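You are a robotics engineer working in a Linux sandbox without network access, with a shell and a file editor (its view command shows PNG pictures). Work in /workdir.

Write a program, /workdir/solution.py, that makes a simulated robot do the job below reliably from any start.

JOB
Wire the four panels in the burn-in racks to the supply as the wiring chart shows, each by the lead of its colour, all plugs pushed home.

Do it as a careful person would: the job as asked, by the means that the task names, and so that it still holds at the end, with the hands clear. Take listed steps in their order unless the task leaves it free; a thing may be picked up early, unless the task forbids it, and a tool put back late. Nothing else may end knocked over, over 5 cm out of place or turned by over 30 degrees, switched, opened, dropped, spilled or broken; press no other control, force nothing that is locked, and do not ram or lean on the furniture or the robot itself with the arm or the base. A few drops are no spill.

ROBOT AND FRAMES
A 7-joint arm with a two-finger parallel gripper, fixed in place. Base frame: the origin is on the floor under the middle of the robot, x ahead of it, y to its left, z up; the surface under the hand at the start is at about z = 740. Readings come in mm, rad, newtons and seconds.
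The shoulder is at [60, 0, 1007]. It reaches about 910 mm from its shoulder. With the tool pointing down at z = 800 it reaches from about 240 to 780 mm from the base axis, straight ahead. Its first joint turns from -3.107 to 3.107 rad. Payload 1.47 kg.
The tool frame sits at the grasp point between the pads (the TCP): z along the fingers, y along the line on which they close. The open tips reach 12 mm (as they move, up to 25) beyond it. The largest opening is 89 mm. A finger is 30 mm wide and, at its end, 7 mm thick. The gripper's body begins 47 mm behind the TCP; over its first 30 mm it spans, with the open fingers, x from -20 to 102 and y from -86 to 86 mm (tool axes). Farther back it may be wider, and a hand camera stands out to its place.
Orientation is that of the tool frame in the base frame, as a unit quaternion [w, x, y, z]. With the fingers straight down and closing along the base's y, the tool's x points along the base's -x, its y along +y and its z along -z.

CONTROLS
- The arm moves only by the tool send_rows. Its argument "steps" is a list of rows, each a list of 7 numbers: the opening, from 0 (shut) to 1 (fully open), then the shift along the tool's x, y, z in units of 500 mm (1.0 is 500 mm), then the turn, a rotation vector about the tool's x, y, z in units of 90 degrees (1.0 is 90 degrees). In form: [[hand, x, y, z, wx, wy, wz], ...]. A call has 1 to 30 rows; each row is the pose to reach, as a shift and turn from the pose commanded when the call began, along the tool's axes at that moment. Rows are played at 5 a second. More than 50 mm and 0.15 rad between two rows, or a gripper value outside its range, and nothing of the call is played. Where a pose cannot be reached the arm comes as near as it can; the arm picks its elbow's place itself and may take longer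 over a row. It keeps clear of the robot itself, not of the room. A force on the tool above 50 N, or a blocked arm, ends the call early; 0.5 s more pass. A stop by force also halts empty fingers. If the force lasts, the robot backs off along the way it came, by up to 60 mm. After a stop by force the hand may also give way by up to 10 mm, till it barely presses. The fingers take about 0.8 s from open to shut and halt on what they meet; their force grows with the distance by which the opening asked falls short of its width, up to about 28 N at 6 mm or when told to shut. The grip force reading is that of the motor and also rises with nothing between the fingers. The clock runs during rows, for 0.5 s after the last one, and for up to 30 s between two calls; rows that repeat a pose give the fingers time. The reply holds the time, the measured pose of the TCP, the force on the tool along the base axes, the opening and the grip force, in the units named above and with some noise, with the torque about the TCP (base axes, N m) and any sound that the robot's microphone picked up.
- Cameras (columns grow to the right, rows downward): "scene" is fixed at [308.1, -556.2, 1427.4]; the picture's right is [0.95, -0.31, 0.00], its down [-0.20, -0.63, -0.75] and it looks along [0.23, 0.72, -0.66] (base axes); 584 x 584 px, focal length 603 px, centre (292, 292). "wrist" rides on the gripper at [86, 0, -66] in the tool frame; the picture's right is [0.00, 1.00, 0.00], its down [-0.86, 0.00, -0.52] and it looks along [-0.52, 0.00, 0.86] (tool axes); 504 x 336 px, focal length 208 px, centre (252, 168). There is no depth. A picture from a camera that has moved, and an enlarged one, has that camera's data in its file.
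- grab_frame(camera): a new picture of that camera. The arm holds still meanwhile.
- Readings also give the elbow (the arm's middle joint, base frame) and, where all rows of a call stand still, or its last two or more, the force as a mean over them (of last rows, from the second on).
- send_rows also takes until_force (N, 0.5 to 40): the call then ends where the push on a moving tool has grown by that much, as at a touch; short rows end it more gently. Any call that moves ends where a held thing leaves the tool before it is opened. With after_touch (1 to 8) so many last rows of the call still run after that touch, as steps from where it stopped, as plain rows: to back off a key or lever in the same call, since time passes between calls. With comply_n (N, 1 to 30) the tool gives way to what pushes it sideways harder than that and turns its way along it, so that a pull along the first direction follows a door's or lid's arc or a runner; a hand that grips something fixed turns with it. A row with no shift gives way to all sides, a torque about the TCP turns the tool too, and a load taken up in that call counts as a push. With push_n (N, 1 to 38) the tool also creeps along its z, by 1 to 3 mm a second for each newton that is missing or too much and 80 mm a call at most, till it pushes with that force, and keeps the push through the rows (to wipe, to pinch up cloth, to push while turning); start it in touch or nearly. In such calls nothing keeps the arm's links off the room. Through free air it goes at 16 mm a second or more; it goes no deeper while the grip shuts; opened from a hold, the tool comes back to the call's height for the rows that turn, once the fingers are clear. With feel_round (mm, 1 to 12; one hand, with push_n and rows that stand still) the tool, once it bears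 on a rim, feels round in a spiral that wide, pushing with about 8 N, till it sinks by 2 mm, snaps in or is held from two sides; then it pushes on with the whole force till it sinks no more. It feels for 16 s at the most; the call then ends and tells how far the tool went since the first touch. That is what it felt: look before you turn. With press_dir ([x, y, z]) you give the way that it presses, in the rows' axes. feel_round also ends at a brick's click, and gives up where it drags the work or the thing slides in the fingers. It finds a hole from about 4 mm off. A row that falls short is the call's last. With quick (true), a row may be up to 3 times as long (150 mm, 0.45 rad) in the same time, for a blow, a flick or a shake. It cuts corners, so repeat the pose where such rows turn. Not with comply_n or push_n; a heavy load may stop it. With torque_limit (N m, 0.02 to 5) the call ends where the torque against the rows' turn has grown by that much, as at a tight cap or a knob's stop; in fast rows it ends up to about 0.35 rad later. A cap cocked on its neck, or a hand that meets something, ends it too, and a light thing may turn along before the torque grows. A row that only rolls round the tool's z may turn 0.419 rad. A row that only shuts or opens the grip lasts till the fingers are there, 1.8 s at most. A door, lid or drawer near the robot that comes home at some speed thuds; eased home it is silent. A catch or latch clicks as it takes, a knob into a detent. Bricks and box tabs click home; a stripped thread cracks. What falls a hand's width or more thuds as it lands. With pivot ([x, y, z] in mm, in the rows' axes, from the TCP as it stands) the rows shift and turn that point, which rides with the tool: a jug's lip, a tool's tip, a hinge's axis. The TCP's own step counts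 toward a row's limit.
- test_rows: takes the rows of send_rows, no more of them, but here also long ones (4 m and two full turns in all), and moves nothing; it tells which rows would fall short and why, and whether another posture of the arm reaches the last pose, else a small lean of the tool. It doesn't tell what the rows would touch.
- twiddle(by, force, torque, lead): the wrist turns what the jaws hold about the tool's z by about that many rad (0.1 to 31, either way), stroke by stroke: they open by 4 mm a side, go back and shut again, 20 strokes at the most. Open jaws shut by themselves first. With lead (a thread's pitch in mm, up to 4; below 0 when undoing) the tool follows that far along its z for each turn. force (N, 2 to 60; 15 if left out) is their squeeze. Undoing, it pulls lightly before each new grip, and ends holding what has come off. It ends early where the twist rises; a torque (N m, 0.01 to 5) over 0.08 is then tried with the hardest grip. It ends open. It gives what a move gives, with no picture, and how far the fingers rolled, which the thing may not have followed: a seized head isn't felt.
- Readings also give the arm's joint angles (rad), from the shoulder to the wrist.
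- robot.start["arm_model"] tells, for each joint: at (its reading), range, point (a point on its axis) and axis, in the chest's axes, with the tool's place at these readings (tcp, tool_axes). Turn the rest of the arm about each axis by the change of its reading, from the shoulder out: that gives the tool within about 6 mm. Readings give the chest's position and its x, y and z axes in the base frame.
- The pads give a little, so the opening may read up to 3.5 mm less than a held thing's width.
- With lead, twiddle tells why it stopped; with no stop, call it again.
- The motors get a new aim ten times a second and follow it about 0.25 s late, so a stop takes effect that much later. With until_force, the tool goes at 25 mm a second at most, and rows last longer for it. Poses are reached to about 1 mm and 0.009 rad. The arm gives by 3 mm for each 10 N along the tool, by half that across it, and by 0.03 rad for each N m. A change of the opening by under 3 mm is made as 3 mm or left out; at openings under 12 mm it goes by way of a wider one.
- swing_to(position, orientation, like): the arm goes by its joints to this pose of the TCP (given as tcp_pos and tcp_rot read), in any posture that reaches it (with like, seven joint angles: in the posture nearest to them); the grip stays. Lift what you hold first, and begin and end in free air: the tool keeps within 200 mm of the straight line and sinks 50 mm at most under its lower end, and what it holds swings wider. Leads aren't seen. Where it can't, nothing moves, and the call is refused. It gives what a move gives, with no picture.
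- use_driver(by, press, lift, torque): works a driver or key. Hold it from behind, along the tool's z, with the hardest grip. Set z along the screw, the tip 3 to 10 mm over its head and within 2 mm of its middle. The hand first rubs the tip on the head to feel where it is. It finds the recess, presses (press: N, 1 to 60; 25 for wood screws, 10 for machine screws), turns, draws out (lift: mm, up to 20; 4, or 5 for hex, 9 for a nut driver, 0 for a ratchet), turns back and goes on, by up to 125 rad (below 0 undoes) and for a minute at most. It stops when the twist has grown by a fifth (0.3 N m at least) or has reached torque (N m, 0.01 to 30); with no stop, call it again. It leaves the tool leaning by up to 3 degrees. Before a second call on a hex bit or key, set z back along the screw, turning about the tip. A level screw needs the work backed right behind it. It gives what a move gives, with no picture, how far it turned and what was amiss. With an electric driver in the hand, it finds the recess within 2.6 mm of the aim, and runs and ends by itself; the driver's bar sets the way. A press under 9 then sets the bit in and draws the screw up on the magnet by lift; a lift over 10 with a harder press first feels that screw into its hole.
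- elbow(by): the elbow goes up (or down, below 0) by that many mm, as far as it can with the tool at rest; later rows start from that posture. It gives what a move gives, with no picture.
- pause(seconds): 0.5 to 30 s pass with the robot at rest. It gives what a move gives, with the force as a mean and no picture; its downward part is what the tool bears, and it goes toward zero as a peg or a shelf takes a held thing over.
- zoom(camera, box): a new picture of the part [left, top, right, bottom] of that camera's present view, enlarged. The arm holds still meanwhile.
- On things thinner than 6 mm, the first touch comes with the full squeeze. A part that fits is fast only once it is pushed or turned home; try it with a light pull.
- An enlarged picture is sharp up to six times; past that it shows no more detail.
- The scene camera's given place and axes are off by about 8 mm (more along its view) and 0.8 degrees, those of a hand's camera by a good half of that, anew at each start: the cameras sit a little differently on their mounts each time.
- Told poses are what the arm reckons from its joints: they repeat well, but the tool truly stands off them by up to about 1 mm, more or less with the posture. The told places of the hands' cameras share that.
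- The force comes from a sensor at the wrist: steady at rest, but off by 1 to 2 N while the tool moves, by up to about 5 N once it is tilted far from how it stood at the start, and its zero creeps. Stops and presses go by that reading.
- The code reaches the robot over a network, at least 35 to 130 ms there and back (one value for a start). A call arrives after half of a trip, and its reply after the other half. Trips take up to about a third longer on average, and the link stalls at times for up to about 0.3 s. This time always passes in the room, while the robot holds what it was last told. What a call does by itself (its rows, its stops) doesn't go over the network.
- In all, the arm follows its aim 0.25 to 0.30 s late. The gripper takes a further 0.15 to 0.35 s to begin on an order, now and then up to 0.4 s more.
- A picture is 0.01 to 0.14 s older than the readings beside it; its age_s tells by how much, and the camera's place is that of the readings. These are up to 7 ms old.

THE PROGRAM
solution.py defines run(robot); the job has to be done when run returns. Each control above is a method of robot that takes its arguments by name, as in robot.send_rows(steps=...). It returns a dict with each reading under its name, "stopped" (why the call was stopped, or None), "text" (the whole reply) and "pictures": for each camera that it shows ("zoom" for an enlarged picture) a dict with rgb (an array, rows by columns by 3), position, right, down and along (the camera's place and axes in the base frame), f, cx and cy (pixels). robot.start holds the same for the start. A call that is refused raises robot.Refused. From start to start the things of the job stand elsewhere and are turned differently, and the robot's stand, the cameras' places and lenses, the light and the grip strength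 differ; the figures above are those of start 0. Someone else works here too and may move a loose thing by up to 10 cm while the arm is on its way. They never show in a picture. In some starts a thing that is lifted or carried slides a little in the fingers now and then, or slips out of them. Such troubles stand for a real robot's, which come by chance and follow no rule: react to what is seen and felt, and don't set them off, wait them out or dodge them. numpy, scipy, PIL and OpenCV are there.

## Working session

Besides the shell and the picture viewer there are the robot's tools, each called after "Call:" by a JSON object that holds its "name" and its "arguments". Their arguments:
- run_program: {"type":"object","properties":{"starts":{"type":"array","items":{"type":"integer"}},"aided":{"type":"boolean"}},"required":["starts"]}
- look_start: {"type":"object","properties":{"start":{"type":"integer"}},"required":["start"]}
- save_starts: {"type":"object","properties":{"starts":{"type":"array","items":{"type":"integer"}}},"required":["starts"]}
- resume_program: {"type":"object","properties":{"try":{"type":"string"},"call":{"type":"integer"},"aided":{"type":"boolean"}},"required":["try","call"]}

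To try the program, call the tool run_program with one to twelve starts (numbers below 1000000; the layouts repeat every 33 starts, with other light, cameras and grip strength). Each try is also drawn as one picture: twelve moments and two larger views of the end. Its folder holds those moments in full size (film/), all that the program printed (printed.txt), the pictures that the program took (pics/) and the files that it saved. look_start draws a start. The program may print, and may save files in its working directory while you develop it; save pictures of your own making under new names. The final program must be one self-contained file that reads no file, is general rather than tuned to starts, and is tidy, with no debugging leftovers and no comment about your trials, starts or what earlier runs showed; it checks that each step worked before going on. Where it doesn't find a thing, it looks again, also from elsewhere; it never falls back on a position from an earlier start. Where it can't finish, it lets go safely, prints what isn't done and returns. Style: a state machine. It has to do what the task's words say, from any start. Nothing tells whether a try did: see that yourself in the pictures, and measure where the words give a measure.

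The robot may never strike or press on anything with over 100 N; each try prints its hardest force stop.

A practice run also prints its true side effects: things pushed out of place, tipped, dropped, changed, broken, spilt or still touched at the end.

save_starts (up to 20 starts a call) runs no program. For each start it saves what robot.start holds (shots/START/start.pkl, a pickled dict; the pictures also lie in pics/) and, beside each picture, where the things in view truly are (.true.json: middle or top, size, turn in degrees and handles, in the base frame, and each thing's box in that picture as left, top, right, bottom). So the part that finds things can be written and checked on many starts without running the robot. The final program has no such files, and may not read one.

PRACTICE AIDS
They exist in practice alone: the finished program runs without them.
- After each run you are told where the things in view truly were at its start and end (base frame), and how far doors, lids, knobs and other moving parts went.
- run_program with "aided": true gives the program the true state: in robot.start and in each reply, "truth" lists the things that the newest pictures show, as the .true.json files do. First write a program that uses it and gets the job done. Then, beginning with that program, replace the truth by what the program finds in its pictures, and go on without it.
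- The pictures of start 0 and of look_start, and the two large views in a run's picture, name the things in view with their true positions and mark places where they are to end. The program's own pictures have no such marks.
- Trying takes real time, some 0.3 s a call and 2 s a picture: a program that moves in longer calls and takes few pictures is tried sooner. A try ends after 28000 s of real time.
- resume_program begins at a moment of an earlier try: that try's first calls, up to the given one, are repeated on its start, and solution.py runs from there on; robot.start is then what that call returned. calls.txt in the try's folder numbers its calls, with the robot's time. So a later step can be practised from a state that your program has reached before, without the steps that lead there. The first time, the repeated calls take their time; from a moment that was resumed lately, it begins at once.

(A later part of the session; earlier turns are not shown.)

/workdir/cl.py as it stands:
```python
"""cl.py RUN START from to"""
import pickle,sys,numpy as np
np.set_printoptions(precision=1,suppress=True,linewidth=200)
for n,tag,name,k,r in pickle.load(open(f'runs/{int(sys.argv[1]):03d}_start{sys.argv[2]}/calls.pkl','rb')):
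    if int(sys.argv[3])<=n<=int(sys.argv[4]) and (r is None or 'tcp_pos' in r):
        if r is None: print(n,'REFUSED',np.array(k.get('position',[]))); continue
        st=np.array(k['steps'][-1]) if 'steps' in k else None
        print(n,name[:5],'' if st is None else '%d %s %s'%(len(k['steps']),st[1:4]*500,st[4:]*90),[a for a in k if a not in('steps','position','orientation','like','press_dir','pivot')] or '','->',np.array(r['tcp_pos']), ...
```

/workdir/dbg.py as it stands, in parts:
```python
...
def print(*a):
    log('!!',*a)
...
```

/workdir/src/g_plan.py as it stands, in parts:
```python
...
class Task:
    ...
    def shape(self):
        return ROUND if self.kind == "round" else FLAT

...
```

```bash
cd /workdir && cat src/f_arm* src/g_plan*
```

```text
# ---------------------------------------------------------------- moving and looking

def camera_on(point, distance, yaw, tilt):
    """The tool's pose that has the hand camera look at the point from that far."""
    axes = hand(yaw, tilt)
    return Pose(point - axes @ CAMERA_ON_HAND.point([0, 0, distance]), axes)


def line(start, goal, step):
    angle = np.linalg.norm(rotvec(goal.axes @ start.axes.T))
    count = int(max(1, np.ceil(np.linalg.norm(goal.at - start.at) / step), np.ceil(angle / 0.12)))
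    return [start.toward(goal, k / count) for k in range(1, count + 1)]


class Arm:
    """Moves the hand clear of the room, and takes its pictures."""

    def __init__(self, robot):
        self.robot, self.chain, self.room, self.mount = robot, Chain(robot.start), Room(), Mount()
        self.sounds = []
        self.note(robot.start)
        self.aim, self.opening, self.unloaded = self.pose, FULL_OPENING, self.force

    def note(self, reply):
        axes = Rotation.from_quat(np.roll(reply["tcp_rot"], -1)).as_matrix()
        self.pose = Pose(np.array(reply["tcp_pos"], float), axes)
        self.joints, self.width = np.array(reply["joint angles"]), reply["gripper_width"]
        self.force = np.array(reply["wrist_force"], float)
        self.sounds += [str(reply["heard"])] if reply.get("heard") else []
        return reply

    def heard(self, sound):
        """Whether that sound was picked up since it was last asked for."""
        before, self.sounds = self.sounds, [heard for heard in self.sounds if sound not in heard]
        return before != self.sounds

    def play(self, poses, **options):
        """One call through these poses; `aim` follows the pose that the robot was last told."""
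        rows = [[self.opening / FULL_OPENING, *self.aim.local(pose.at) / 500,
                 *rotvec(self.aim.axes.T @ pose.axes) / (np.pi / 2)] for pose in poses]
        reply = self.note(self.robot.send_rows(steps=np.array(rows).tolist(), **options))
        self.aim = self.pose if reply["stopped"] or "push_n" in options else poses[-1]
        return reply

    def arrived(self, goal):
        miss = self.pose.inverse() @ goal
        return np.linalg.norm(miss.at) < 2 and np.linalg.norm(rotvec(miss.axes)) < 0.025

    def move(self, goal, step=20):
        """Go a short, straight way to a pose in free air."""
        for _ in range(3):
            stopped = self.play(line(self.aim, goal, step))["stopped"]
            if stopped:
                raise Trouble(f"a move ended early: {stopped}")
            if self.arrived(goal):
                return
            self.aim = self.pose
        raise Trouble("the hand does not get to its goal")

    def touch(self, goal, force=4, step=3):
        """Go slowly toward the goal; tells whether something was met on the way."""
        start = self.aim
        met = self.play(line(start, goal, step), until_force=force)["stopped"]
        if met:
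            way = unit(goal.at - start.at)
            self.aim = Pose(start.at + way * ((self.pose.at - start.at) @ way), start.axes)
        return bool(met)

    def descend(self, goal):
        """Lower the fingers to the goal, or onto a lead that lies under them there."""
        if self.touch(goal.shifted(6 * UP)):
            raise Trouble("something is under the fingers")
        self.play(line(self.aim, goal, 3))
        if self.pose.at[2] > goal.at[2] + 1.5:
            self.play([goal.shifted((self.pose.at[2] - goal.at[2] - 0.5) * UP)])

    def set_down(self):
        """Lower what the hand holds till it rests on something."""
        for _ in range(5):
            if self.touch(self.aim.shifted(-80 * UP), 4, 8):
                return

    def come_in(self, path):
        """Follow the path gently to a socket, and note the force with which the tool ends, unloaded."""
        if self.play(path, until_force=7)["stopped"]:
            raise Trouble("something is in the way to the socket")
        self.unloaded = self.force

    def grip(self, opening):
        self.opening = opening
        self.play([self.aim] * 3)

    def hops(self, goal, last, level):
        """Postures that rise to the level, take the wrist straight across and come down.

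        Each comes with whether the way to it leads across.
        """
        start, end = (pose.shifted(max(level - pose.at[2], 0) * UP) for pose in (self.aim, goal))
        across = end.point(WRIST) - start.point(WRIST)
        count = int(np.ceil(max(np.linalg.norm(across) / 200, np.abs(last - self.joints).max() / 1.2, 1)))
        rises, sinks = level > self.aim.at[2] + 1, level > goal.at[2] + 1
        stops = [(start, self.joints, False)] if rises else []
        for share in np.arange(1, count) / count:
            joints = self.joints + share * (last - self.joints)
            axes = self.chain.forward(joints)[0].axes
            stops.append((Pose(start.point(WRIST) + share * across - axes @ WRIST, axes), joints, True))
        stops += [(end, last, True)] if sinks else []
        return [(self.chain.solve_near(pose, joints)[0], way) for pose, joints, way in stops] + [(last, not sinks)]

    def route(self, goal, load):
        """The lowest hops to the goal that keep the hand and its load clear of the room, or None.

        Where it can, the hand gets in among the leads and out again only upright.
        """
        last = self.chain.solve(goal)
        if last is None:
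            raise Trouble("the pose is out of reach")
        points = np.concatenate([hand_points(self.opening), load])
        ends = [self.chain.forward(joints)[0] for joints in (self.joints, last)]
        least = min(12, *(self.room.headroom(end, points) - 3 for end in ends))
        for leads, rise in itertools.product((self.room.leads, []), [-1000, *range(0, 200, 25)]):
            hops, across = zip(*self.hops(goal, last, max(self.aim.at[2], goal.at[2]) + rise))
            if all(self.room.headroom(self.chain.forward(joints)[0], points, leads if sweeps else []) >= least
                   for a, b, sweeps in zip([self.joints, *hops], hops, across) for joints in np.linspace(a, b, 10)[1:]):
                return hops
        return None

    def swing(self, pose, joints):
        """Go by the joints, or straight where the robot finds no way for that."""
        turned = np.roll(Rotation.from_matrix(pose.axes).as_quat(), 1).tolist()
        try:
            reply = self.note(self.robot.swing_to(position=pose.at.tolist(), orientation=turned, like=joints.tolist()))
            self.aim = self.pose if reply["stopped"] else pose
        except self.robot.Refused:
            reply = self.play(line(self.aim, pose, 40))
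            self.aim = self.pose
        if reply["stopped"]:
            raise Trouble(f"a move ended early: {reply['stopped']}")

    def travel(self, goal, load=np.zeros((0, 3))):
        """Go to a pose in free air, with these points of a load."""
        hops = self.route(goal, load)
        if hops is None:
            self.back_off()
            hops = self.route(goal, load)
        if hops is None:
            raise Trouble("there is no free way")
        for joints in hops[:-1]:
            self.swing(self.chain.forward(joints)[0], joints)
        self.swing(goal, hops[-1])
        if not self.arrived(goal):
            self.aim = self.pose
            self.move(goal)

    def back_off(self):
        """Rise, and come toward the middle of the arm's reach, as far as nothing is in the way."""
        out = unit(self.aim.at * [1, 1, 0])
        inward = np.clip(480 - self.aim.at @ out, -60, 60) * out
        for shift in (30 * UP, 40 * UP + inward):
            self.touch(self.aim.shifted(shift), 12, 10)
        self.aim = self.pose

    def press(self, target, way, most):
        """Steer the tool along the line through the target, then push straight on; tells whether a plug snapped in.

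        The push goes on past the snap till the tool stands, or up to that force.
        The arm gives sideways under a push, so each step also takes away the side force.
        """
        before, snapped = self.pose.at - way, False
        for _ in range(25):
            force, miss = self.force - self.unloaded, target.at - self.pose.at
            push, snapped = -force @ way, self.heard("snap") or snapped
            if (snapped and (self.pose.at - before) @ way < 0.7) or push > most or miss @ way < -5:
                break
            if push < 3.5 and miss @ way > 3:
                step = 2 * way + 0.7 * (miss - (miss @ way) * way)
            else:
                step = 3.5 * way + 0.35 * (force + push * way)
            before = self.pose.at
            self.play([self.aim.shifted(step)])
        self.relax()
        return self.heard("snap") or snapped

    def relax(self):
        """Give way till the tool bears no load, and so stands where it is told to."""
        self.play([Pose(self.pose.at, self.aim.axes)])
        for _ in range(4):
            if np.linalg.norm(self.force - self.unloaded) < 4:
                break
            self.play([self.aim.shifted(0.5 * (self.force - self.unloaded))])
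        self.aim = Pose(self.pose.at, self.aim.axes)

    def draw_out(self, way, length):
        """Pull straight along the way till the tool has come that far; tells whether it has."""
        start, freed = self.pose.at, False
        for _ in range(25):
            force = self.force - self.unloaded
            pull, freed = -force @ way, (self.pose.at - start) @ way > length
            if freed or pull > 30:
                break
            self.play([self.aim.shifted(5 * way + 0.35 * (force + pull * way))])
        self.relax()
        return freed

    def slip_out(self, path):
        """Follow the path gently; where a lead holds the hand back, give way and shake it off."""
        for _ in range(5):
            if not self.play(path[:30], until_force=3.5)["stopped"]:
                return
            reached = int(np.argmin([np.linalg.norm(pose.at - self.pose.at) for pose in path]))
            path = path[max(reached - 2, 0):]
            self.play([path[0].shifted(side * path[0].axes[:, 1]) for side in (0, 5, -5, 5, -5, 0)])
        raise Trouble("a lead holds the hand back")

    def can_follow(self, path, opening):
        """Whether the hand can go straight from pose to pose, clear of the room."""
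        joints = self.chain.solve(path[0])
        if joints is None:
            return False
        for pose in (pose for start, goal in zip(path, path[1:]) for pose in line(start, goal, 30)):
            joints, reached = self.chain.solve_near(pose, joints)
            if not reached or self.room.clearance(pose, opening) < 3:
                return False
        return True

    def free(self, pose):
        """Whether the open hand can stand there."""
        headroom = self.room.headroom(pose, hand_points(FULL_OPENING), self.room.leads)
        return headroom > 10 and self.chain.solve(pose) is not None

    def go_to_one_of(self, poses):
        """Take the open hand to the first of the poses that is free, or to one higher up."""
        poses = list(poses)
        pose = next(filter(self.free, (pose.shifted(rise * UP) for rise in (0, 40, 80, 120) for pose in poses)), None)
        if pose is None:
            raise Trouble("no place to look from can be reached")
        self.travel(pose)
        if self.opening < FULL_OPENING:
            self.grip(FULL_OPENING)

    def picture(self, point=None, zoom=1.0):
        """A picture of the hand camera, enlarged round the point."""
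        if point is None:
            return View(self.robot.grab_frame(camera="wrist")["pictures"]["wrist"], self.mount)
        lens = self.robot.start["pictures"]["wrist"]
        whole = np.array(lens["rgb"].shape[1::-1])
        size = np.round(whole / zoom)
        local = (self.pose @ CAMERA_ON_HAND @ self.mount.error).local(point)
        corner = np.round(np.clip(whole / 2 + lens["f"] * local[:2] / local[2] - size / 2, 0, whole - size))
        box = np.r_[corner, corner + size].astype(int).tolist()
        return View(self.robot.zoom(camera="wrist", box=box)["pictures"]["zoom"], self.mount)

    def look(self, point, distance, yaw, tilt, zoom, short=0.0):
        """A picture of the point, with the camera aimed that far short of it."""
        self.go_to_one_of(camera_on(point - short * heading(yaw), distance + more, yaw, tilt + lean)
                          for lean in (0, -10, 10) for more in (0, 30, 60))
        return self.picture(point, zoom)
# ---------------------------------------------------------------- planning a grip

TIP_GAP, SOCKET_GAP = 0.8, 2.6
LEAD_LENGTH = 540.0
PINCH_OPENING = 16.0


@dataclass(eq=False)
class Task:
    """One plug and its socket; the socket's x points into it."""
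    name: str
    colour: str
    kind: str
    socket: Pose
    after: "Task" = None
    other_end: "Task" = None
    seen: Pose = None
    last_place: np.ndarray = None
    false_places: tuple = ()
    bad_grips: tuple = ()
    bad_pinches: tuple = ()
    plug: Sighting = None
    bench: PlugFinder = None
    grasp: Pose = None
    plan: "Plan" = None
    at_socket: bool = False
    snapped: bool = False
    done: bool = False
    failures: int = 0
    regrasps: int = 0
    put_off: bool = False

    @property
    def shape(self):
        return ROUND if self.kind == "round" else FLAT

    def within_reach(self, place, more=0.0):
        """Whether the plug can be there, or that near, with the lead's other end in its socket."""
        other = self.other_end
        return not other.done or np.linalg.norm(place - other.socket.at) < LEAD_LENGTH + more

    def seats(self, shape):
        """The poses of the plug when it is home."""
        rolls = {ROUND: [0], FLAT: [0, 180], FLAT_ON_EDGE: [90, 270]}[shape]
        return [self.socket @ Pose(np.array([-HALF_LENGTH, 0, 0]), turn([1, 0, 0], roll)) for roll in rolls]


@dataclass
class Plan:
    """How a plug is put home: the tool's pose in the plug's frame, and the plug's pose in its socket."""
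    shape: Shape
    grip: Pose
    seat: Pose


def level(pose):
    return Pose(pose.at, turn(UP, yaw_of(pose.axes[:, 0])))


def resting(pose, shape):
    """The pose of a plug that lies level on the bench there."""
    return level(pose).shifted((TABLE + shape.half_height - pose.at[2]) * UP)


def unrolled(pose):
    """The pose with its y level, and its nose no higher than its tail."""
    return level(pose) @ Pose(np.zeros(3), turn([0, 1, 0], max(np.degrees(np.arcsin(-pose.axes[2, 0])), 0)))


def grip_on(shape, tilt):
    """The tool's pose in the frame of a lying plug: fingertips just off the bench, and short of the socket."""
    sin, cos = np.sin(np.radians(tilt)), np.cos(np.radians(tilt))
    height = 12 * sin + 21 * cos + 4 + TIP_GAP - shape.half_height
    back = 8.0 if tilt == 0 else (25 - (height - BLOCK_WIDTH / 2) * cos) / sin + SOCKET_GAP - HALF_LENGTH
    return Pose(np.array([-back, 0, height]), hand(0, tilt))


def fits(arm, pose, opening, room):
    """Whether the hand has that much room there, and the arm an easy posture there and above."""
    if arm.room.clearance(pose, opening) < room:
        return False
    postures = [arm.chain.solve(pose.shifted(rise * UP)) for rise in (0, 40)]
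    return (all(joints is not None and strain(joints) < 1.1 for joints in postures)
            and np.abs(postures[0] - postures[1]).max() < 1.0)


def backward(by):
    return Pose(np.array([0.0, 0.0, -by]), np.eye(3))


def skewed(seat, angle):
    """The seat, turned a little about its own axis so that the hand comes nearer to the robot."""
    return seat @ Pose(np.zeros(3), turn([1, 0, 0], -angle * np.sign(seat.axes[1, 2])))


def insertions(arm, task, shape):
    """The plans by which the hand can put the plug home and leave along its fingers, the best first."""
    tilts = (0,) if shape is ROUND else (55, 60, 50, 65, 45, 40, 35, 30)
    seats = sorted(task.seats(shape), key=lambda seat: seat.axes[:, 2] @ seat.at)
    for skew, seat in itertools.product((0, 1.5, 3), seats):
        found = [Plan(shape, grip_on(shape, tilt), skewed(seat, skew)) for tilt in tilts]
        found = [plan for plan in found if fits(arm, plan.seat @ plan.grip, shape.opening, 1.0)
                 and all(arm.room.clearance(plan.seat @ plan.grip @ backward(by), shape.opening) > 1.0
                         for by in (40, 80))]
        if found:
            return found
    return []


def usable(arm, plans, pose, room=3.0):
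    """The first of the plans whose grip fits on a plug that lies there, or None."""
    return next((plan for plan in plans if fits(arm, unrolled(pose) @ plan.grip, plan.shape.opening, room)), None)


def grips_from_above(arm, pose, opening, shifts=((0, 0),)):
    """The tool's poses that fit on a thing there, fingers upright and past it or just off the bench."""
    tips = Pose(np.array([*pose.at[:2], max(pose.at[2] - 14, TABLE + TIP_GAP)]), level(pose).axes)
    grips = (tips @ Pose(np.array([*shift, 25]), hand(yaw, 0)) for shift in shifts for yaw in (0, 180))
    return (grip for grip in grips if fits(arm, grip, opening, 3.0))


def raised(grip, gap):
    """The grip, with its fingertips at least that far off the bench."""
    return grip.shifted(max(TABLE + gap - grip.point(hand_points(20))[:, 2].min(), 0) * UP)


def spot_cost(arm, spot, cluttered):
    """How badly a plug would lie there: on other leads, or near the fixtures."""
    footprint = spot.point(grid(np.arange(-36, 31, 3), np.arange(-24, 25, 3), [-3]))
    return 3 * cluttered(footprint).sum() + 4 * max(60 - arm.room.distance(spot.at), 0)


def plan_grasp(arm, task):
    """The plan and the tool's pose for taking the plug, other than by a grip that has failed; each may be None.

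    A plug that is taken without a plan has to be laid down elsewhere.
    """
    pose, shape = task.plug.pose, task.plug.shape
    plan = usable(arm, insertions(arm, task, shape), pose)
    direct = [(plan, unrolled(pose) @ plan.grip)] if plan else []
    anyhow = grips_from_above(arm, pose, shape.opening, grid([0, -8, 8, -15, -22], [0, -3.5, 3.5]))
    return next(((plan, grip) for plan, grip in itertools.chain(direct, ((None, grip) for grip in anyhow))
                 if all(np.linalg.norm((grip.at - place)[:2]) > 5 for place in task.bad_grips)), (None, None))


def plan_pinch(arm, views, task, plug):
    """The tool's pose that takes a lead near its plug, far from a wired end and if it can by itself; or None."""
    leads = {each: lead_points([PlugFinder(view, each) for view in views], arm.room, each == task.colour)
             for each in COLOURS}
    own = leads.pop(task.colour)
    pinches = [(pinch, shared) for pinch, shared in find_pinches(own, np.concatenate(list(leads.values())))
               if all(np.linalg.norm((pinch.at - place)[:2]) > 35 for place in (plug, *task.bad_pinches))]
    places = np.reshape([pinch.at for pinch, _ in pinches], (-1, 3))
    costs = np.linalg.norm(places - plug, axis=1) + [220 * shared for _, shared in pinches]
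    if pinches and task.other_end.done:
        costs += 2 * np.maximum(300 - along_lead(task.other_end.socket.point([-40, 0, 0]), places, own), 0)
    return next((grip for k in np.argsort(costs) for grip in grips_from_above(arm, pinches[k][0], PINCH_OPENING)), None)


def plan_tow(arm, task, grip, plug, cluttered):
    """The tool's poses that lift a pinched lead and draw its plug, now about at `plug`, onto the open bench.

    Also gives the place where the plug will come to lie.
    """
    length, other = np.linalg.norm((plug - grip.at)[:2]), task.other_end
    anchor = other.socket.at if other.done else grip.at
    tether = max(LEAD_LENGTH - 1.2 * length - 110, np.linalg.norm(grip.at - anchor) + 5)
    ends = grid(np.arange(340, 541, 20), grip.at[1] + np.arange(-240, 241, 20), [TABLE + 28])
    ends = ends[(np.linalg.norm(ends - anchor, axis=1) < tether) & (np.linalg.norm(ends - plug, axis=1) > length + 50)]
    spots = [Pose(end + length * unit(plug - end), turn(UP, yaw_of(plug - end))) for end in ends]
    spots = [Pose(spot.at * [1, 1, 0] + (TABLE + AXIS_HEIGHT) * UP, spot.axes) for spot in spots]
    costs = [np.linalg.norm(end - grip.at) / 3 + max(spot.at[0] - 520, 0) + spot_cost(arm, spot, cluttered)
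             for end, spot in zip(ends, spots)]
    lifts = [plug + (length + 40) * (np.cos(angle) * unit((grip.at - plug) * [1, 1, 0]) + np.sin(angle) * UP)
             for angle in np.radians([55, 40, 25])]
    lifts = [lift + 25 * UP for lift in lifts if not other.done or np.linalg.norm(lift - anchor) < tether]
    for k, lift in itertools.product(np.argsort(costs)[:40], lifts + [grip.at + 60 * UP]):
        over = lift + 0.6 * (ends[k] - lift) * [1, 1, 0.3]
        path = [Pose(at, grip.axes) for at in (grip.at, grip.at + 30 * UP, lift, over, ends[k])]
        if arm.can_follow(path, PINCH_OPENING):
            return path, spots[k].at
    raise Trouble("there is no good place to draw the plug to")


def plan_lay_down(arm, task):
    """A good spot for the held plug, and the tool's poses that draw it there straight away from the lead's other end.

    That takes the kinks out of the lead, which would tip the plug.
    """
    plug, grasp, other = task.plug.pose, task.grasp, task.other_end
    root = other.socket.point([-80, 0, 0]) if other.done else plug.point([-330, 0, 0])
    lying = resting(plug, task.shape)
    grip, plans = lying.inverse() @ grasp, insertions(arm, task, task.shape)
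    spots = [Pose(at, turn(UP, yaw_of(at - root) + more)) for more in (0, 25, -25)
             for at in grid(np.arange(380, 581, 20), root[1] + np.arange(-380, 381, 20), [lying.at[2]])
             if 200 < np.linalg.norm(at - root) < LEAD_LENGTH - 170]
    costs = [abs(np.linalg.norm(spot.at - root) - 340) / 2 + np.linalg.norm(spot.at - plug.at) / 4
             + np.linalg.norm(spot.at - task.socket.at) / 4 + abs(spot.local(root)[1]) / 3
             + spot_cost(arm, spot, task.bench.cluttered) + 30 * (np.linalg.norm(spot.at - plug.at) < 15)
             for spot in spots]
    for spot in (spots[k] for k in np.argsort(costs)[:150]):
        down, back = spot @ grip, -spot.axes[:, 0]
        path = [down.shifted(130 * back + 45 * UP), down.shifted(90 * back + 22 * UP), down.shifted(14 * UP)]
        if fits(arm, down, 30, 6) and usable(arm, plans, spot, 8) and arm.can_follow(path, 20):
            return spot, path
    return lying, [grasp.shifted(40 * UP), grasp.shifted(14 * UP)]


def way_out(arm, start, opening, length):
    """The tool's poses back along the fingers, so that leads slide off them; upward where the room is in the way."""
    path = [start]
    for _ in range(length // 5):
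        least = min(4, arm.room.clearance(path[-1], opening))
        steps = [path[-1].shifted(5 * unit(steep * UP - start.axes[:, 2])) for steep in (0, 0.5, 1.5, 5, 100)]
        path.append(next((pose for pose in steps if arm.room.clearance(pose, opening) >= least), steps[-1]))
    return path[1:]


def way_in(arm, goal, opening):
    """The tool's poses that come to the goal along the fingers, so that no lead is swept up."""
    reached = itertools.takewhile(lambda pose: arm.chain.solve(pose) is not None, way_out(arm, goal, opening, 100))
    return [goal, *reached][::-1]
```

```bash
cd /workdir && cat src/a_head* src/e_model*; cat pv.py; ls runs/050_start166 runs/050_start57 | head -40
```

```text
"""Wire the four burn-in panels to the supply as the wiring chart shows.

The hand camera finds the sockets (and, from them, its own place on the hand) and
reads the chart and the labels. Then each plug is picked up, measured in the fingers
and felt into its socket; at the end every plug is checked by sight.
Lengths are in mm and angles in degrees, but for the joints (rad).
"""
import contextlib
import functools
import itertools
from dataclasses import dataclass, replace

import cv2
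import numpy as np
from scipy import ndimage
from scipy.optimize import least_squares, linear_sum_assignment
from scipy.sparse.csgraph import connected_components, dijkstra
from scipy.spatial.transform import Rotation

TABLE = 740.0
UP = np.array([0.0, 0.0, 1.0])
COLOURS = ("red", "yellow", "blue", "white")


class Trouble(Exception):
    """A step did not work out."""


# ---------------------------------------------------------------- geometry

def unit(v):
    return np.asarray(v, float) / np.linalg.norm(v)


def heading(yaw):
    return np.array([np.cos(np.radians(yaw)), np.sin(np.radians(yaw)), 0.0])


def yaw_of(v):
    return float(np.degrees(np.arctan2(v[1], v[0])))


def turn(axis, angle):
    return Rotation.from_rotvec(np.radians(angle) * np.asarray(axis, float)).as_matrix()


def rotvec(matrix):
    return Rotation.from_matrix(matrix).as_rotvec()


def frame(forward, top):
    """Axes (forward, left, top) as columns."""
    return np.stack([forward, np.cross(top, forward), top], axis=1)


def hand(yaw, tilt):
    """Tool axes with the camera's side toward yaw and the fingers leaning that way by tilt."""
    return turn(UP, yaw) @ turn([0, 1, 0], -tilt) @ np.diag([1.0, -1.0, -1.0])


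def grid(*ranges):
    return np.array(list(itertools.product(*ranges)), float)


def thinned(points, spacing):
    """One point for each cube of that size."""
    return points[np.unique(np.round(points / spacing), axis=0, return_index=True)[1]]


@dataclass
class Pose:
    at: np.ndarray
    axes: np.ndarray

    def __matmul__(self, other):
        return Pose(self.point(other.at), self.axes @ other.axes)

    def point(self, local):
        return self.at + np.asarray(local, float) @ self.axes.T

    def local(self, point):
        return (np.asarray(point, float) - self.at) @ self.axes

    def inverse(self):
        return Pose(-self.at @ self.axes, self.axes.T)

    def shifted(self, by):
        return Pose(self.at + by, self.axes)

    def toward(self, other, share):
        swing = Rotation.from_rotvec(share * rotvec(other.axes @ self.axes.T)).as_matrix()
        return Pose(self.at + share * (other.at - self.at), swing @ self.axes)


# ---------------------------------------------------------------- the arm and the room, as models

JOINT_MARGINS = np.array([[0.1, 1.0, 0.1, 0.5, 0.1, 0.1, 0.25], [0.1, 0.1, 0.1, 0.35, 0.1, 0.1, 0.25]])
POSTURE_PULL = np.array([0.1, 0.0, 1.2, 0.0, 0.05, 0.0, 0.0])
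FULL_OPENING = 89.0
WRIST = np.array([0.0, 0.0, -250.0])


class Chain:
    """The arm's kinematics, from the model that the robot gives."""

    def __init__(self, start):
        model = start["arm_model"]
        chest = Pose(np.array(start["chest position"]), np.array(start["chest axes"]).T)
        self.rest = np.array(model["at"])
        self.low, self.high = np.array(model["range"]).T + JOINT_MARGINS * [[1], [-1]]
        self.points = chest.point(model["point"])
        self.ways = np.array([unit(chest.axes @ axis) for axis in model["axis"]])
        axes = Rotation.from_matrix(np.array(model["tool_axes"]).T).as_matrix()
        self.tool = chest @ Pose(np.array(model["tcp"]), axes)

    def forward(self, joints):
        """The tool's pose and its Jacobian, with shifts in units of 300 mm."""
        swings = Rotation.from_rotvec(self.ways * (joints - self.rest)[:, None]).as_matrix()
        link, points, ways = Pose(np.zeros(3), np.eye(3)), [], []
        for point, way, swing in zip(self.points, self.ways, swings):
            points.append(link.point(point))
            ways.append(link.axes @ way)
            link = link @ Pose(point - swing @ point, swing)
        tool = link @ self.tool
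        return tool, np.vstack([np.cross(ways, tool.at - np.array(points)).T / 300, np.transpose(ways)])

    def solve_near(self, pose, start):
        """Joint angles near the given ones and clear of their limits, and whether they reach the pose."""
        joints = start
        for step in range(50):
            tool, jacobian = self.forward(joints)
            miss = np.r_[(pose.at - tool.at) / 300, rotvec(pose.axes @ tool.axes.T)]
            if step > 15 and np.linalg.norm(miss) < 1e-3:
                return joints, True
            damping = 1e-4 if step < 40 else 1e-2
            inverse = jacobian.T @ np.linalg.inv(jacobian @ jacobian.T + damping * np.eye(6))
            pull = POSTURE_PULL * (start - joints) * (step < 15)
            change = inverse @ miss + pull - inverse @ jacobian @ pull
            change /= max(1.0, np.abs(change).max() / 0.4)
            joints = np.clip(joints + change, self.low, self.high)
        return joints, False

    def solve(self, pose):
        """Joint angles that reach the pose with the elbow up, or None."""
        outward = yaw_of(pose.point(WRIST) - self.points[0])
        roll = (outward - yaw_of(pose.axes[:, 1]) + 270) % 360 - 180
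        lean = np.arcsin(np.clip(pose.axes[:, 2] @ heading(outward), -1, 1))
        found = []
        for angle in np.radians([roll, -roll]):
            guess = np.array([np.radians(outward), 0.4, 0, 1.7, 0, 1.05 - lean ** 3, angle])
            joints, reached = self.solve_near(pose, guess)
            found += [joints] if reached else []
            if reached and strain(joints) < 0.3:
                break
        return min(found, key=strain, default=None)


def strain(joints):
    """How far a posture is from having the elbow straight up and the wrist bent forward."""
    return abs(joints[2]) + max(0.4 - joints[5], 0)


def loft(first, last, steps):
    """Points on the skin between two outlines."""
    rims = [np.concatenate([np.linspace(a, b, 4, endpoint=False) for a, b in zip(rim, np.roll(rim, -1, axis=0))])
            for rim in (np.array(first, float), np.array(last, float))]
    return np.linspace(*rims, steps).reshape(-1, 3)


def section(xs, ys, z):
    return [[xs[0], ys[0], z], [xs[1], ys[0], z], [xs[1], ys[1], z], [xs[0], ys[1], z]]


def side_view(corners, y):
    return [[x, y, z] for x, z in corners]


PAD = [(16, -16), (16, 21), (14.8, 23.8), (12, 25), (-12, 25), (-14.8, 23.8), (-16, 21), (-16, -16)]
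CAMERA_BOX = [(92, -102), (111, -90), (99, -68), (79, -80)]
HAND_BODY = np.concatenate([
    loft(section((-24, 24), (-52, 52), -48), section((-38, 38), (-45, 45), -156), 10),
    loft(section((-45, 45), (-45, 45), -156), section((-50, 50), (-50, 50), -300), 8),
    loft(section((-55, -31), (-17, 17), -86), section((-55, -31), (-17, 17), -123), 4),
    loft(section((30, 45), (-10, 10), -125), section((85, 100), (-10, 10), -95), 5),
    loft(side_view(CAMERA_BOX, -21), side_view(CAMERA_BOX, 21), 5)])


@functools.lru_cache
def hand_points(opening):
    """Points on the hand's skin, in the tool's frame."""
    half, knuckle = opening / 2, max(66, opening / 2 + 42)
    finger = np.concatenate([
        loft(side_view(PAD, half), side_view(PAD, half + 7), 2),
        loft(section((-8, 8), (half + 7, half + 14), 15), section((-10, 10), (half + 7, half + 16), -12), 4),
        loft(section((-10, 10), (half + 7, half + 16), -12), section((-12, 12), (40, knuckle), -40), 5),
        loft(section((-12, 12), (40, knuckle), -50), section((-12, 12), (40, knuckle), -70), 3)])
    return np.concatenate([finger, finger * [1, -1, 1], HAND_BODY])


@dataclass
class Box:
    pose: Pose
    low: tuple
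    high: tuple

    def distance(self, points):
        """From each point to the box; below 0 inside it."""
        local = self.pose.local(points)
        beyond = np.maximum(self.low - local, local - self.high)
        return np.linalg.norm(np.maximum(beyond, 0), axis=-1) + np.minimum(beyond.max(axis=-1), 0)


class Room:
    """The fixtures on the bench, the plugs in them and the space that their leads may take, as boxes."""

    def __init__(self):
        self.fixtures, self.plugs, self.leads = [], {}, []

    def add_rack(self, top):
        """A rack (plate, screws, cradles, bar and sockets), from the pose midway between the mouths of its slots."""
        base = top.shifted(-SLOT_HEIGHT * UP)
        self.fixtures += [Box(base, (-108.5, -91.5, -10), (250, 74.5, 8))]
        self.fixtures += [Box(base, (-102, y - 4, 0), (-94, y + 4, 13)) for y in (-83, 65)]
        self.fixtures += [Box(base, (-88, -86, 0), (230, 58, 29)), Box(base, (-53, -100, 0), (-38, 72, 37))]
        self.fixtures += [Box(base, (-9, y - 9, 0), (9, y + 9, SLOT_HEIGHT)) for y in (-SLOT_PITCH / 2, SLOT_PITCH / 2)]

    def add_supply(self, base):
        """The supply with its feet, and the chart on its stand behind it."""
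        self.fixtures += [Box(base, (0, -103, 0), (110, 103, 86)), Box(base, (45, -126, 0), (68, 126, 8)),
                          Box(base, (130, -175, 0), (400, 175, 330))]

    def add_plug(self, name, socket, toward):
        """A plug in its socket, with a lead that arches from it down toward that place."""
        self.plugs[name] = Box(socket, (-65, -8, -8), (0, 8, 8))
        ends = np.array([socket.point([-55, 0, 0]), toward])
        self.leads.append(Box(Pose(np.zeros(3), np.eye(3)), ends.min(axis=0) - [50, 25, 100], ends.max(axis=0) + 25))

    def distance(self, points, more=()):
        """From each point to the nearest fixture or plug, or to one of these further boxes."""
        boxes = [*self.fixtures, *self.plugs.values(), *more]
        return np.min([box.distance(points) for box in boxes] + [np.full(np.shape(points)[:-1], 1000.0)], axis=0)

    def open_bench(self, places, eye):
        """Whether each place lies on the bare bench, with no box between it and the eye."""
        rays = (eye - places) / (eye - places)[:, 2:]
        sight = places[:, None] + rays[:, None] * np.arange(0, 90, 8)[:, None]
        below = places * [1, 1, 0] + TABLE * UP
        return ((self.distance(sight).min(axis=1) > 2) & (self.distance(below) > 2)
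                & (np.linalg.norm(places[:, :2], axis=1) < 900) & (places[:, 0] > 220))

    def clearance(self, pose, opening):
        """How far the hand stays from the fixtures and the plugs in them, and its body from the bench."""
        return min(self.distance(pose.point(hand_points(opening))).min(), pose.point(HAND_BODY)[:, 2].min() - TABLE)

    def headroom(self, pose, points, more=()):
        """How far these points of the tool stay from the boxes and from the leads on the bench."""
        return min(self.distance(pose.point(points), more).min(), pose.point(points)[:, 2].min() - TABLE - 15)
"""pv.py RUN start:n[r] ... : pictures (r: raw) from several starts"""
from ov import *
ims=[]; cache={}
for a in sys.argv[2:]:
    s,n=a.split(':'); raw=n.endswith('r'); n=int(n.rstrip('r'))
    L=cache.setdefault(s,None) or loadlog(sys.argv[1],s); cache={s:L}
    p=min((p for p in L if p['n']>=n),key=lambda p:p['n'])
    im=crop(p,p.get('fits'),size=480 if raw else 320,raw=raw); cv2.putText(im,'s'+s,(im.shape[1]-40,im.shape[0]-8),0,0.5,(0,255,255)); ims.append(im)
mont(ims,'v/a.png',3 if any(a.endswith('r') for a in sys.argv[2:]) else 4)
runs/050_start166:
calls.pkl
calls.txt
film
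film.png
log.pkl
log.txt
pics
printed.txt
solution.py

runs/050_start57:
calls.pkl
calls.txt
film
film.png
log.pkl
log.txt
pics
printed.txt
solution.py
```

```bash
cd /workdir && head -60 runs/050_start166/log.txt | cut -c1-220; echo; ls runs/050_start166/film runs/050_start166/pics | head -80
```

```text
#0 survey 
!! chart: A yellow 3, B white 1, C red 4, D blue 2
   mount [-0.7 -1.2  3. ] [array([655.6,  53.4, 779.6]), array([686.2, 433.2, 775.7])]
#35 search yellow lead to channel 3
#45 locate yellow lead to channel 3
   at [ 495.3 -147.6  745.7] yaw -90 ([495.0, -147.0, 746.0], 1.0) 12.0 tilt 0
#51 grasp 
      fit#55 round 12.0 0.41 1.00 [-0.5 -0.3  0. ] [-0.  -0.  -0.2]
      shut 11.7 tips 0.7
      fit#60 round 12.0 0.47 1.00 [-0.7  0.6 -0.9] [ 0.  -4.6  0.4]
      fit#60 round 12.0 0.47 1.00 [-2.3  0.5 -2.6] [-0.  -1.9  0. ]
   width 11.7
#60 carry 
      fit#63 round 12.0 0.51 0.99 [-0.9 -0.6 -1.3] [ 0.  -0.  -0.7]
      fit#63 round 12.0 0.50 0.99 [-1.4 -0.6 -2.2] [-0.   2.7 -0.5]
#64 insert 
      press [-0.9  1.3 -0. ] [0.1 0.1 0.1] True
#75 release 
#77 locate blue lead to channel 2
   at [623.3 193.8 746. ] yaw 76 ([623.0, 195.0, 746.0], -12.0) 12.0 tilt None
#84 tow blue lead to channel 2
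   pinch [580.4  25.2 765.8] plug [623.3 193.8 746. ]
   to [380.    5.2 768. ] [517.2 111.5 746. ]
   pinched 3.1 [580.4  25.6 766.1] 27.9
#105 search blue lead to channel 2
#112 locate blue lead to channel 2
      #117 swing dq [-1.   0.1  1.4  0.3  3.3 -0.2 -3. ] [ 0.2  0.1  0.   2.4 -2.2 -0.1  2.2]
      #118 swing dq [-0.4  0.   0.4 -0.  -0.   0.   0. ] [ 0.3  0.  -0.   2.6 -1.6 -0.   1.5]
   at [512.2 108.5 746. ] yaw 17 ([513.0, 110.0, 746.0], -72.0) 12.0 tilt 0
#120 grasp 
      fit#127 round 12.0 0.36 0.98 [ 1.  -0.6 -0. ] [-0.  -0.   0.2]
      shut 12.0 tips 1.0
      fit#132 round 12.0 0.43 1.00 [ 0.3 -0.7 -0.2] [-0.  -2.6 -0.5]
      fit#132 round 12.0 0.42 1.00 [-0.7 -0.8 -1.5] [ 0.   0.3 -1.2]
   width 12.0
#132 carry 
      fit#134 round 12.0 0.45 0.91 [ 0.3 -0.7 -1.4] [0.  1.5 0.1]
      fit#134 round 12.0 0.42 0.88 [-2.1 -0.7 -1.8] [-0.  -7.4  0.1]
#135 insert 
      press [-1.8  1.1 -0.1] [0.2 0.1 0. ] True
#145 release 
#147 locate white lead to channel 1
      #149 heard pop  [-0.1, -0.6, -0.3]
   crowded
   at [ 555.5 -164.5  746.8] yaw -78 ([556.0, -165.0, 746.0], 3.0) 12.0 tilt None
#154 grasp 
      fit#158 round 12.0 0.49 0.03 [ 1.6 -0.   0. ] [-0.  -0.   0.6]
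      shut 0.0 tips 11.1
   width 0.0
!! grasp: the fingers closed to 0.0 mm
#162 recover 
#165 inspect 
      fit#169 round 12.0 0.11 0.00 [ 0.6 -0.2  0. ] [-0.2 -0.3  0.9]
      fit#169 round 12.0 0.11 0.00 [ 4.6 -0.2  0.1] [ 0.5 -0.3  0.9]
      fit#169 round 12.0 0.08 0.00 [ 5.7 -0.   0.1] [ 0.2 -0.3 -0.1]
      fit#173 round 12.0 0.10 0.00 [ 0.6 -0.5 -0.1] [-0.7  1.1 -1.2]
      fit#173 round 12.0 0.09 0.00 [ 2.3 -0.1 -0.1] [ 0.1 -1.2 -0.1]
      fit#173 round 12.0 0.06 0.00 [ 3.4 -0.   0. ] [ 1.   0.3 -1.7]
      fit#179 round 12.0 0.10 0.00 [5.3 0.1 0. ] [-0.9 -0.7 -0. ]
      fit#179 round 12.0 0.10 0.00 [4.2 0.  0. ] [ 0.3 -0.5  1.2]

runs/050_start166/film:
00_0s.png
01_47s.png
02_87s.png
03_156s.png
04_222s.png
05_347s.png
06_478s.png
07_696s.png
08_814s.png
09_1004s.png
10_1174s.png
11_1372s.png

runs/050_start166/pics:
000_scene.json
000_scene.png
000_wrist.json
000_wrist.png
005_wrist.json
005_wrist.png
007_zoom.json
007_zoom.png
012_zoom.json
012_zoom.png
021_zoom.json
021_zoom.png
027_zoom.json
027_zoom.png
030_zoom.json
030_zoom.png
033_zoom.json
033_zoom.png
040_zoom.json
040_zoom.png
043_zoom.json
043_zoom.png
047_zoom.json
047_zoom.png
048_zoom.json
048_zoom.png
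049_zoom.json
049_zoom.png
050_zoom.json
050_zoom.png
051_zoom.json
051_zoom.png
052_zoom.json
052_zoom.png
053_zoom.json
053_zoom.png
054_zoom.json
054_zoom.png
058_zoom.json
058_zoom.png
060_zoom.json
060_zoom.png
061_wrist.json
061_wrist.png
067_zoom.json
067_zoom.png
073_zoom.json
073_zoom.png
076_zoom.json
076_zoom.png
098_zoom.json
098_zoom.png
1001_zoom.json
1001_zoom.png
1003_zoom.json
1003_zoom.png
100_zoom.json
100_zoom.png
101_wrist.json
101_wrist.png
106_zoom.json
106_zoom.png
108_zoom.json
108_zoom.png
110_zoom.json
```

```bash
cd /workdir && cat runs/050_start57/log.txt | cut -c1-200 | head -120
```

```text
#0 survey 
!! chart: A yellow 3, B white 1, C red 4, D blue 2
   mount [ 2.2  0.8 -1.1] [array([654.5, 103.6, 780.3]), array([686.2, 483.3, 775.2])]
#34 search yellow lead to channel 3
#44 locate yellow lead to channel 3
   at [583.7 -26.4 746. ] yaw -86 ([584.0, -25.0, 746.0], 5.0) 12.0 tilt 0
#50 grasp 
      fit#54 round 12.0 0.47 1.00 [ 0.7  0.3 -0. ] [0.  0.  0.3]
      shut 11.6 tips 0.7
      fit#59 round 12.0 0.48 1.00 [ 0.2  0.3 -0.5] [-0.  -1.8 -0.9]
      fit#59 round 12.0 0.49 1.00 [-0.3  0.4 -1.1] [ 0.  -2.3  0.4]
   width 11.6
#59 carry 
      fit#62 round 12.0 0.52 0.98 [-0.5 -0.4 -0.7] [-0.   0.2 -0.5]
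      fit#62 round 12.0 0.45 1.00 [-2.8 -0.3 -2.2] [-0.  -2.1 -0.3]
#63 insert 
      press [ 0.8  1.1 -0.3] [-0.   0.2 -0. ] True
#75 release 
#77 locate blue lead to channel 2
   at [565.2 356.3 747.7] yaw 91 ([565.0, 358.0, 746.0], -172.0) 12.0 tilt None
#84 tow blue lead to channel 2
   pinch [565.1 320.8 765.8] plug [565.2 356.3 747.7]
   to [440.  320.8 768. ] [473.7 330.4 746. ]
   pinched 5.5 [565.2 321.6 767.3] 26.1
#105 search blue lead to channel 2
#111 locate blue lead to channel 2
   at [441.4 355.8 746. ] yaw 89 ([441.0, 358.0, 746.0], 1.0) 12.0 tilt 0
#118 grasp 
      fit#122 round 12.0 0.41 0.69 [0.9 0.2 0. ] [-0.  -0.   0.4]
      shut 11.6 tips 0.4
      fit#127 round 12.0 0.48 0.57 [ 0.4  0.2 -0.5] [ 0.  -0.4 -0.1]
      fit#127 round 12.0 0.43 0.46 [-4.5  0.2 -1.5] [-0.  -7.9 -0.2]
   width 11.6
#127 carry 
      fit#130 round 12.0 0.50 0.93 [ 0.8 -0.3 -0.5] [-0.   0.2  0. ]
      fit#130 round 12.0 0.50 0.93 [ 0.9 -0.3 -0.4] [-0.   0.1  0. ]
#131 insert 
      press [-0.9  1.1 -0.4] [-0.1  0.3  0.2] True
#141 release 
#143 locate white lead to channel 1
   at [547.2 -77.9 746. ] yaw -85 ([547.0, -77.0, 746.0], 172.0) 12.0 tilt 0
#150 grasp 
      fit#154 round 12.0 0.50 0.85 [ 0.2  0.2 -0. ] [-0.   0.  -0.3]
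      shut 11.6 tips 1.3
      fit#159 round 12.0 0.42 0.31 [-0.8  0.3 -0.5] [-0.  -0.7  0.8]
      fit#159 round 12.0 0.45 0.25 [-2.5  0.4 -1.3] [-0.  -2.7 -0.5]
   width 11.6
#159 carry 
      fit#162 round 12.0 0.42 0.00 [-0.  -0.1  0.4] [ 0.  -1.3 -0.3]
      fit#162 round 12.0 0.38 0.00 [-5.8 -0.1 -0.6] [ -0.  -10.1  -0.3]
#163 insert 
      press [ 0.5  1.2 -0.8] [-0.1  0.3 -0. ] True
#174 release 
#176 locate red lead to channel 4
   at [378.7 343.5 746. ] yaw 99 ([378.0, 345.0, 746.0], 11.0) 12.0 tilt 0
#183 grasp 
      fit#187 round 12.0 0.44 0.83 [ 0.4 -0.  -0. ] [0.  0.  0.2]
      shut 11.6 tips 0.7
      fit#192 round 12.0 0.49 0.89 [0.2 0.  0. ] [-0.  -0.5 -0.3]
      fit#192 round 12.0 0.42 0.84 [-2.5  0.1 -1.5] [-0.  -3.3 -0.8]
   width 11.6
#192 carry 
      fit#195 round 12.0 0.46 0.99 [-0.7 -0.4 -0.6] [-0.  -2.   0.5]
      fit#195 round 12.0 0.51 1.00 [ 0.1 -0.3 -1.3] [-0.   0.7  0.5]
#196 insert 
      press [-0.   1.2 -0.6] [ 0.1 -0.1 -0. ] True
#207 release 
#209 locate yellow lead to panel A
   at [549.7 493.  746. ] yaw 88 ([549.0, 493.0, 746.0], 21.0) 15.0 tilt 55
#216 grasp 
      fit#220 flat 15.0 0.56 1.00 [-0.4  0.5  0. ] [-0.  -0.  -0.2]
      shut 14.8 tips 0.8
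      fit#225 flat 15.0 0.40 1.00 [-0.1 -0.1  0.1] [ 0.  -1.4 -0.5]
      fit#225 flat 15.0 0.45 1.00 [-0.2 -0.1 -0.6] [-0.  -0.9 -0.7]
   width 14.8
#225 carry 
      fit#230 flat 15.0 0.45 1.00 [ 0.5  0.5 -0.8] [-0.   0.1  0.4]
      fit#230 flat 15.0 0.45 1.00 [ 0.6  0.6 -1.7] [-0.  -0.5  0.2]
      block 0.3
#232 insert 
      press [ 0.4 -0.1 -0.4] [0.2 0.1 0.1] True
#245 release 
#247 locate white lead to panel B
   at [ 582.3 -107.7  751.7] yaw 90 ([509.0, 443.0, 746.0], -105.0) 12.0 tilt None
#258 tow white lead to panel B
   pinch [490.1 145.8 765.8] plug [ 582.3 -107.7  751.7]
   to [480.  225.8 768. ] [559.1 -31.8 746. ]
   pinched 3.2 [490.  145.9 766.2] 28.1
#278 search white lead to panel B
#290 locate white lead to panel B
   at [508.9 435.5 746. ] yaw 83 ([508.0, 436.0, 746.0], -2.0) 15.0 tilt 55
#296 grasp 
      fit#305 flat 15.0 0.57 0.60 [0.2 0.2 0. ] [ 0.  -0.   0.1]
      shut 15.2 tips 0.9
      fit#310 flat 15.0 0.40 0.04 [ 0.2  0.1 -0. ] [-0.   1.3 -0.2]
      fit#310 flat 15.0 0.41 0.03 [ 0.3  0.1 -2.2] [-0.  -0.2 -0.1]
   width 15.2
#310 carry 
      fit#317 flat 15.0 0.37 0.00 [ 1.  -0.4  0.2] [-0.   0.2 -2.2]
      fit#317 flat 15.0 0.40 0.00 [ 0.9 -0.   1. ] [-0.  -1.1 -1.2]
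      block 0.8
#319 insert 
      press [-0.1 -0.5 -0.8] [0.2 0.3 0. ] True
#333 release 
#335 locate blue lead to panel D
#343 search blue lead to panel D
#348 locate blue lead to panel D
   at [512.1 -74.6 746. ] yaw -84 ([512.0, -72.0, 746.0], 178.0) 15.0 tilt 55
#355 grasp 
      fit#361 flat 15.0 0.48 1.00 [0.  0.3 0. ] [ 0.  -0.   0.1]
      shut 15.2 tips 0.9
      fit#366 flat 15.0 0.42 1.00 [-0.3  0.2 -0.1] [-0.   0.2 -0.7]
      fit#366 flat 15.0 0.41 1.00 [-0.2  0.2 -0.7] [ 0.   1.7 -0.7]
   width 15.2
#366 carry 
      fit#372 flat 15.0 0.44 0.99 [-0.8 -0.2 -1.7] [ 0.   0.7 -1.6]
      fit#372 flat 15.0 0.45 0.99 [-0.7 -0.1 -2.6] [-0.   2.3 -1.4]
      #373 heard pop  [-0.3, 0.1, 0.3]
      block -0.3
#374 insert 
```

```bash
cd /workdir && python3 pv.py 050 166:133r 166:151r 166:153r 166:169r 57:372r 57:374r && cp v/a.png v/b.png; ls runs/050_start166/pics | grep png | sort -n | sed -n 28,48p | tr '\n' ' '; ls runs/050_start57/film; sed -n 145,152p runs/050_start166/calls.txt | cut -c1-300
```

```text
101_wrist.png 106_zoom.png 108_zoom.png 110_zoom.png 132_zoom.png 133_zoom.png 134_zoom.png 135_zoom.png 138_zoom.png 144_zoom.png 145_wrist.png 153_zoom.png 158_zoom.png 160_zoom.png 179_zoom.png 181_zoom.png 182_wrist.png 187_zoom.png 199_zoom.png 203_zoom.png 210_zoom.png 00_0s.png
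01_37s.png
02_74s.png
03_109s.png
04_156s.png
05_217s.png
06_336s.png
07_463s.png
08_601s.png
09_705s.png
10_824s.png
11_919s.png
145 215.5 s send_rows
146 217.1 s send_rows
147 221.6 s send_rows
148 223.5 s swing_to
149 225.3 s swing_to
150 227.7 s send_rows
151 227.8 s zoom
152 229.1 s swing_to
```

View /workdir/v/b.png

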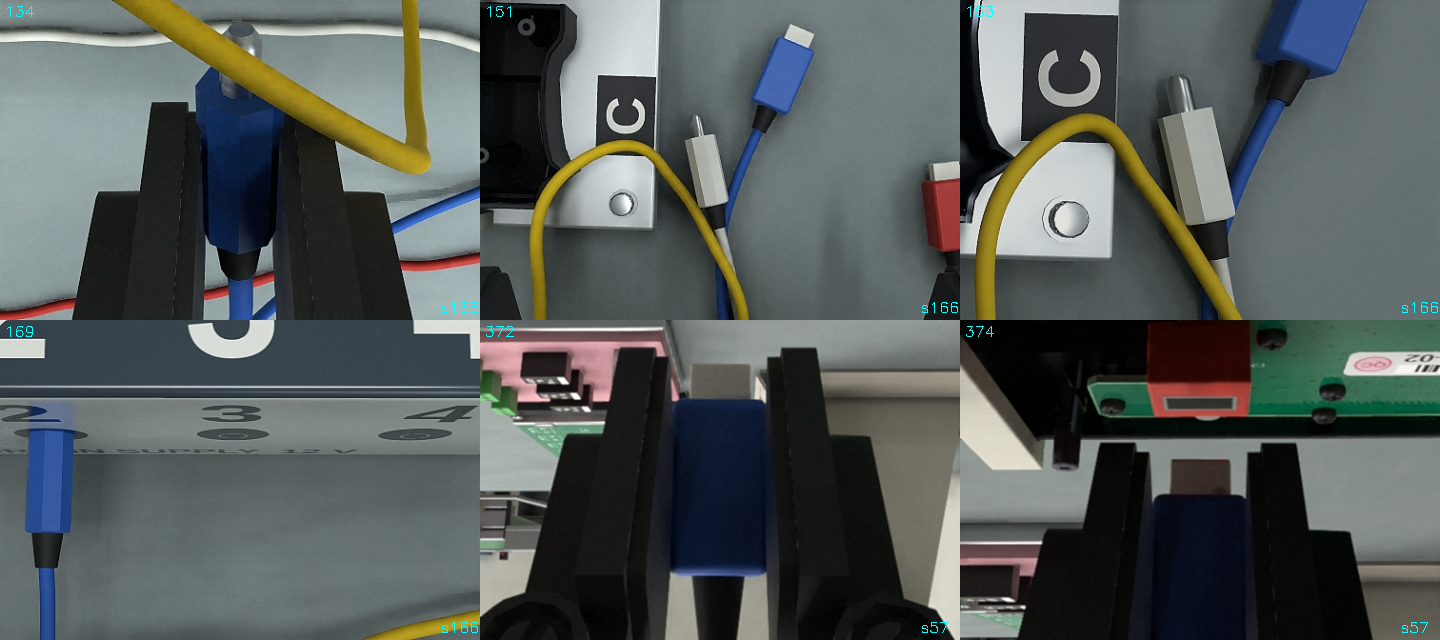

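```bash
cd /workdir && python3 -c "
import cv2,numpy as np
a=[cv2.imread(p) for p in ['runs/050_start166/film/03_156s.png','runs/050_start166/film/04_222s.png','runs/050_start57/film/06_336s.png','runs/050_start57/film/07_463s.png']]
print([x.shape for x in a])
a=[cv2.resize(x,(700,int(700*x.shape[0]/x.shape[1]))) for x in a]
cv2.imwrite('v/a.png',np.vstack([np.hstack(a[:2]),np.hstack(a[2:])]))
"; sed -n 330,376p runs/050_start57/calls.txt | cut -c1-60 | tr '\n' ';'; python3 cl.py 050 166 119 136
```

```text
[(400, 640, 3), (400, 640, 3), (400, 640, 3), (400, 640, 3)]
330 447.9 s send_rows;331 448.7 s send_rows;332 449.5 s send_rows;333 450.3 s send_rows;334 451.9 s send_rows;335 457.9 s send_rows;336 458.9 s swing_to;337 460.5 s swing_to;338 462.2 s swing_to;339 463.2 s swing_to;340 465.2 s send_rows;341 465.3 s zoom;342 466.7 s swing_to;343 466.7 s zoom;344 469.4 s swing_to;345 471.2 s swing_to;346 473.0 s swing_to;347 473.0 s zoom;348 473.1 s zoom;349 475.3 s swing_to;350 477.1 s swing_to;351 478.9 s swing_to;352 478.9 s zoom;353 480.2 s swing_to;354 480.3 s zoom;355 481.4 s grab_frame;356 483.4 s send_rows;357 484.4 s swing_to;358 485.7 s swing_to;359 486.6 s swing_to;360 488.3 s send_rows;361 488.3 s zoom;362 489.6 s send_rows;363 490.6 s send_rows;364 492.2 s send_rows;365 494.4 s send_rows;366 494.5 s zoom;367 496.0 s swing_to;368 497.8 s swing_to;369 499.6 s swing_to;370 501.5 s swing_to;371 503.3 s swing_to;372 503.4 s zoom;373 508.3 s send_rows;374 508.4 s zoom;375 509.2 s send_rows;376 510.0 s send_rows;121 send_ 3 [0. 0. 0.] [0. 0. 0.]  -> [451.4 182.  835.2] [ 0.5 -0.1  0. ] 24.4  
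122 swing   -> [451.3 182.8 859.9] [ 0.7 -0.3  0.1] 24.4  
123 swing   -> [515.8  98.  863.9] [-0.1 -1.2 -0.4] 24.4  
124 swing   -> [504.6 106.6 860.1] [ 0.2 -0.5  0.2] 24.4  
125 swing   -> [504.9 106.3 805.8] [ 0.1 -0.2  0.5] 24.4  
126 send_ 2 [ 0.  0. 26.] [0. 0. 0.] ['until_force'] -> [505.3 106.4 779.7] [ 0.3 -0.4  0.6] 24.4  
128 send_ 3 [0. 0. 8.] [0. 0. 0.] ['until_force'] -> [505.2 106.5 771.8] [ 0.2 -0.2  0.6] 24.4  
129 send_ 2 [0. 0. 6.] [0. 0. 0.]  -> [505.  106.2 765.9] [ 0.2 -0.1  0.5] 24.4  
130 send_ 3 [0. 0. 0.] [0. 0. 0.]  -> [505.1 106.3 766.1] [ 0.3 -0.3  0.4] 12.0  
131 send_ 4 [ -0.   0. -40.] [0. 0. 0.] ['until_force'] -> [504.4 106.3 806.4] [ 0.2 -0.4 -0.1] 12.0  
133 swing   -> [618.2 101.4 900.1] [ 0.1 -0.4 -0.1] 11.7  
135 send_ 21 [ -0.   0. 100.] [0. 0. 0.] ['until_force'] -> [618.1 101.5 800.1] [ 0.3 -0.4  0.7] 11.7  
136 send_ 1 [ 2.  -0.7  0.2] [0. 0. 0.]  -> [620.1 103.  799.8] [-0.1 -0.3  0.5] 11.7  
```

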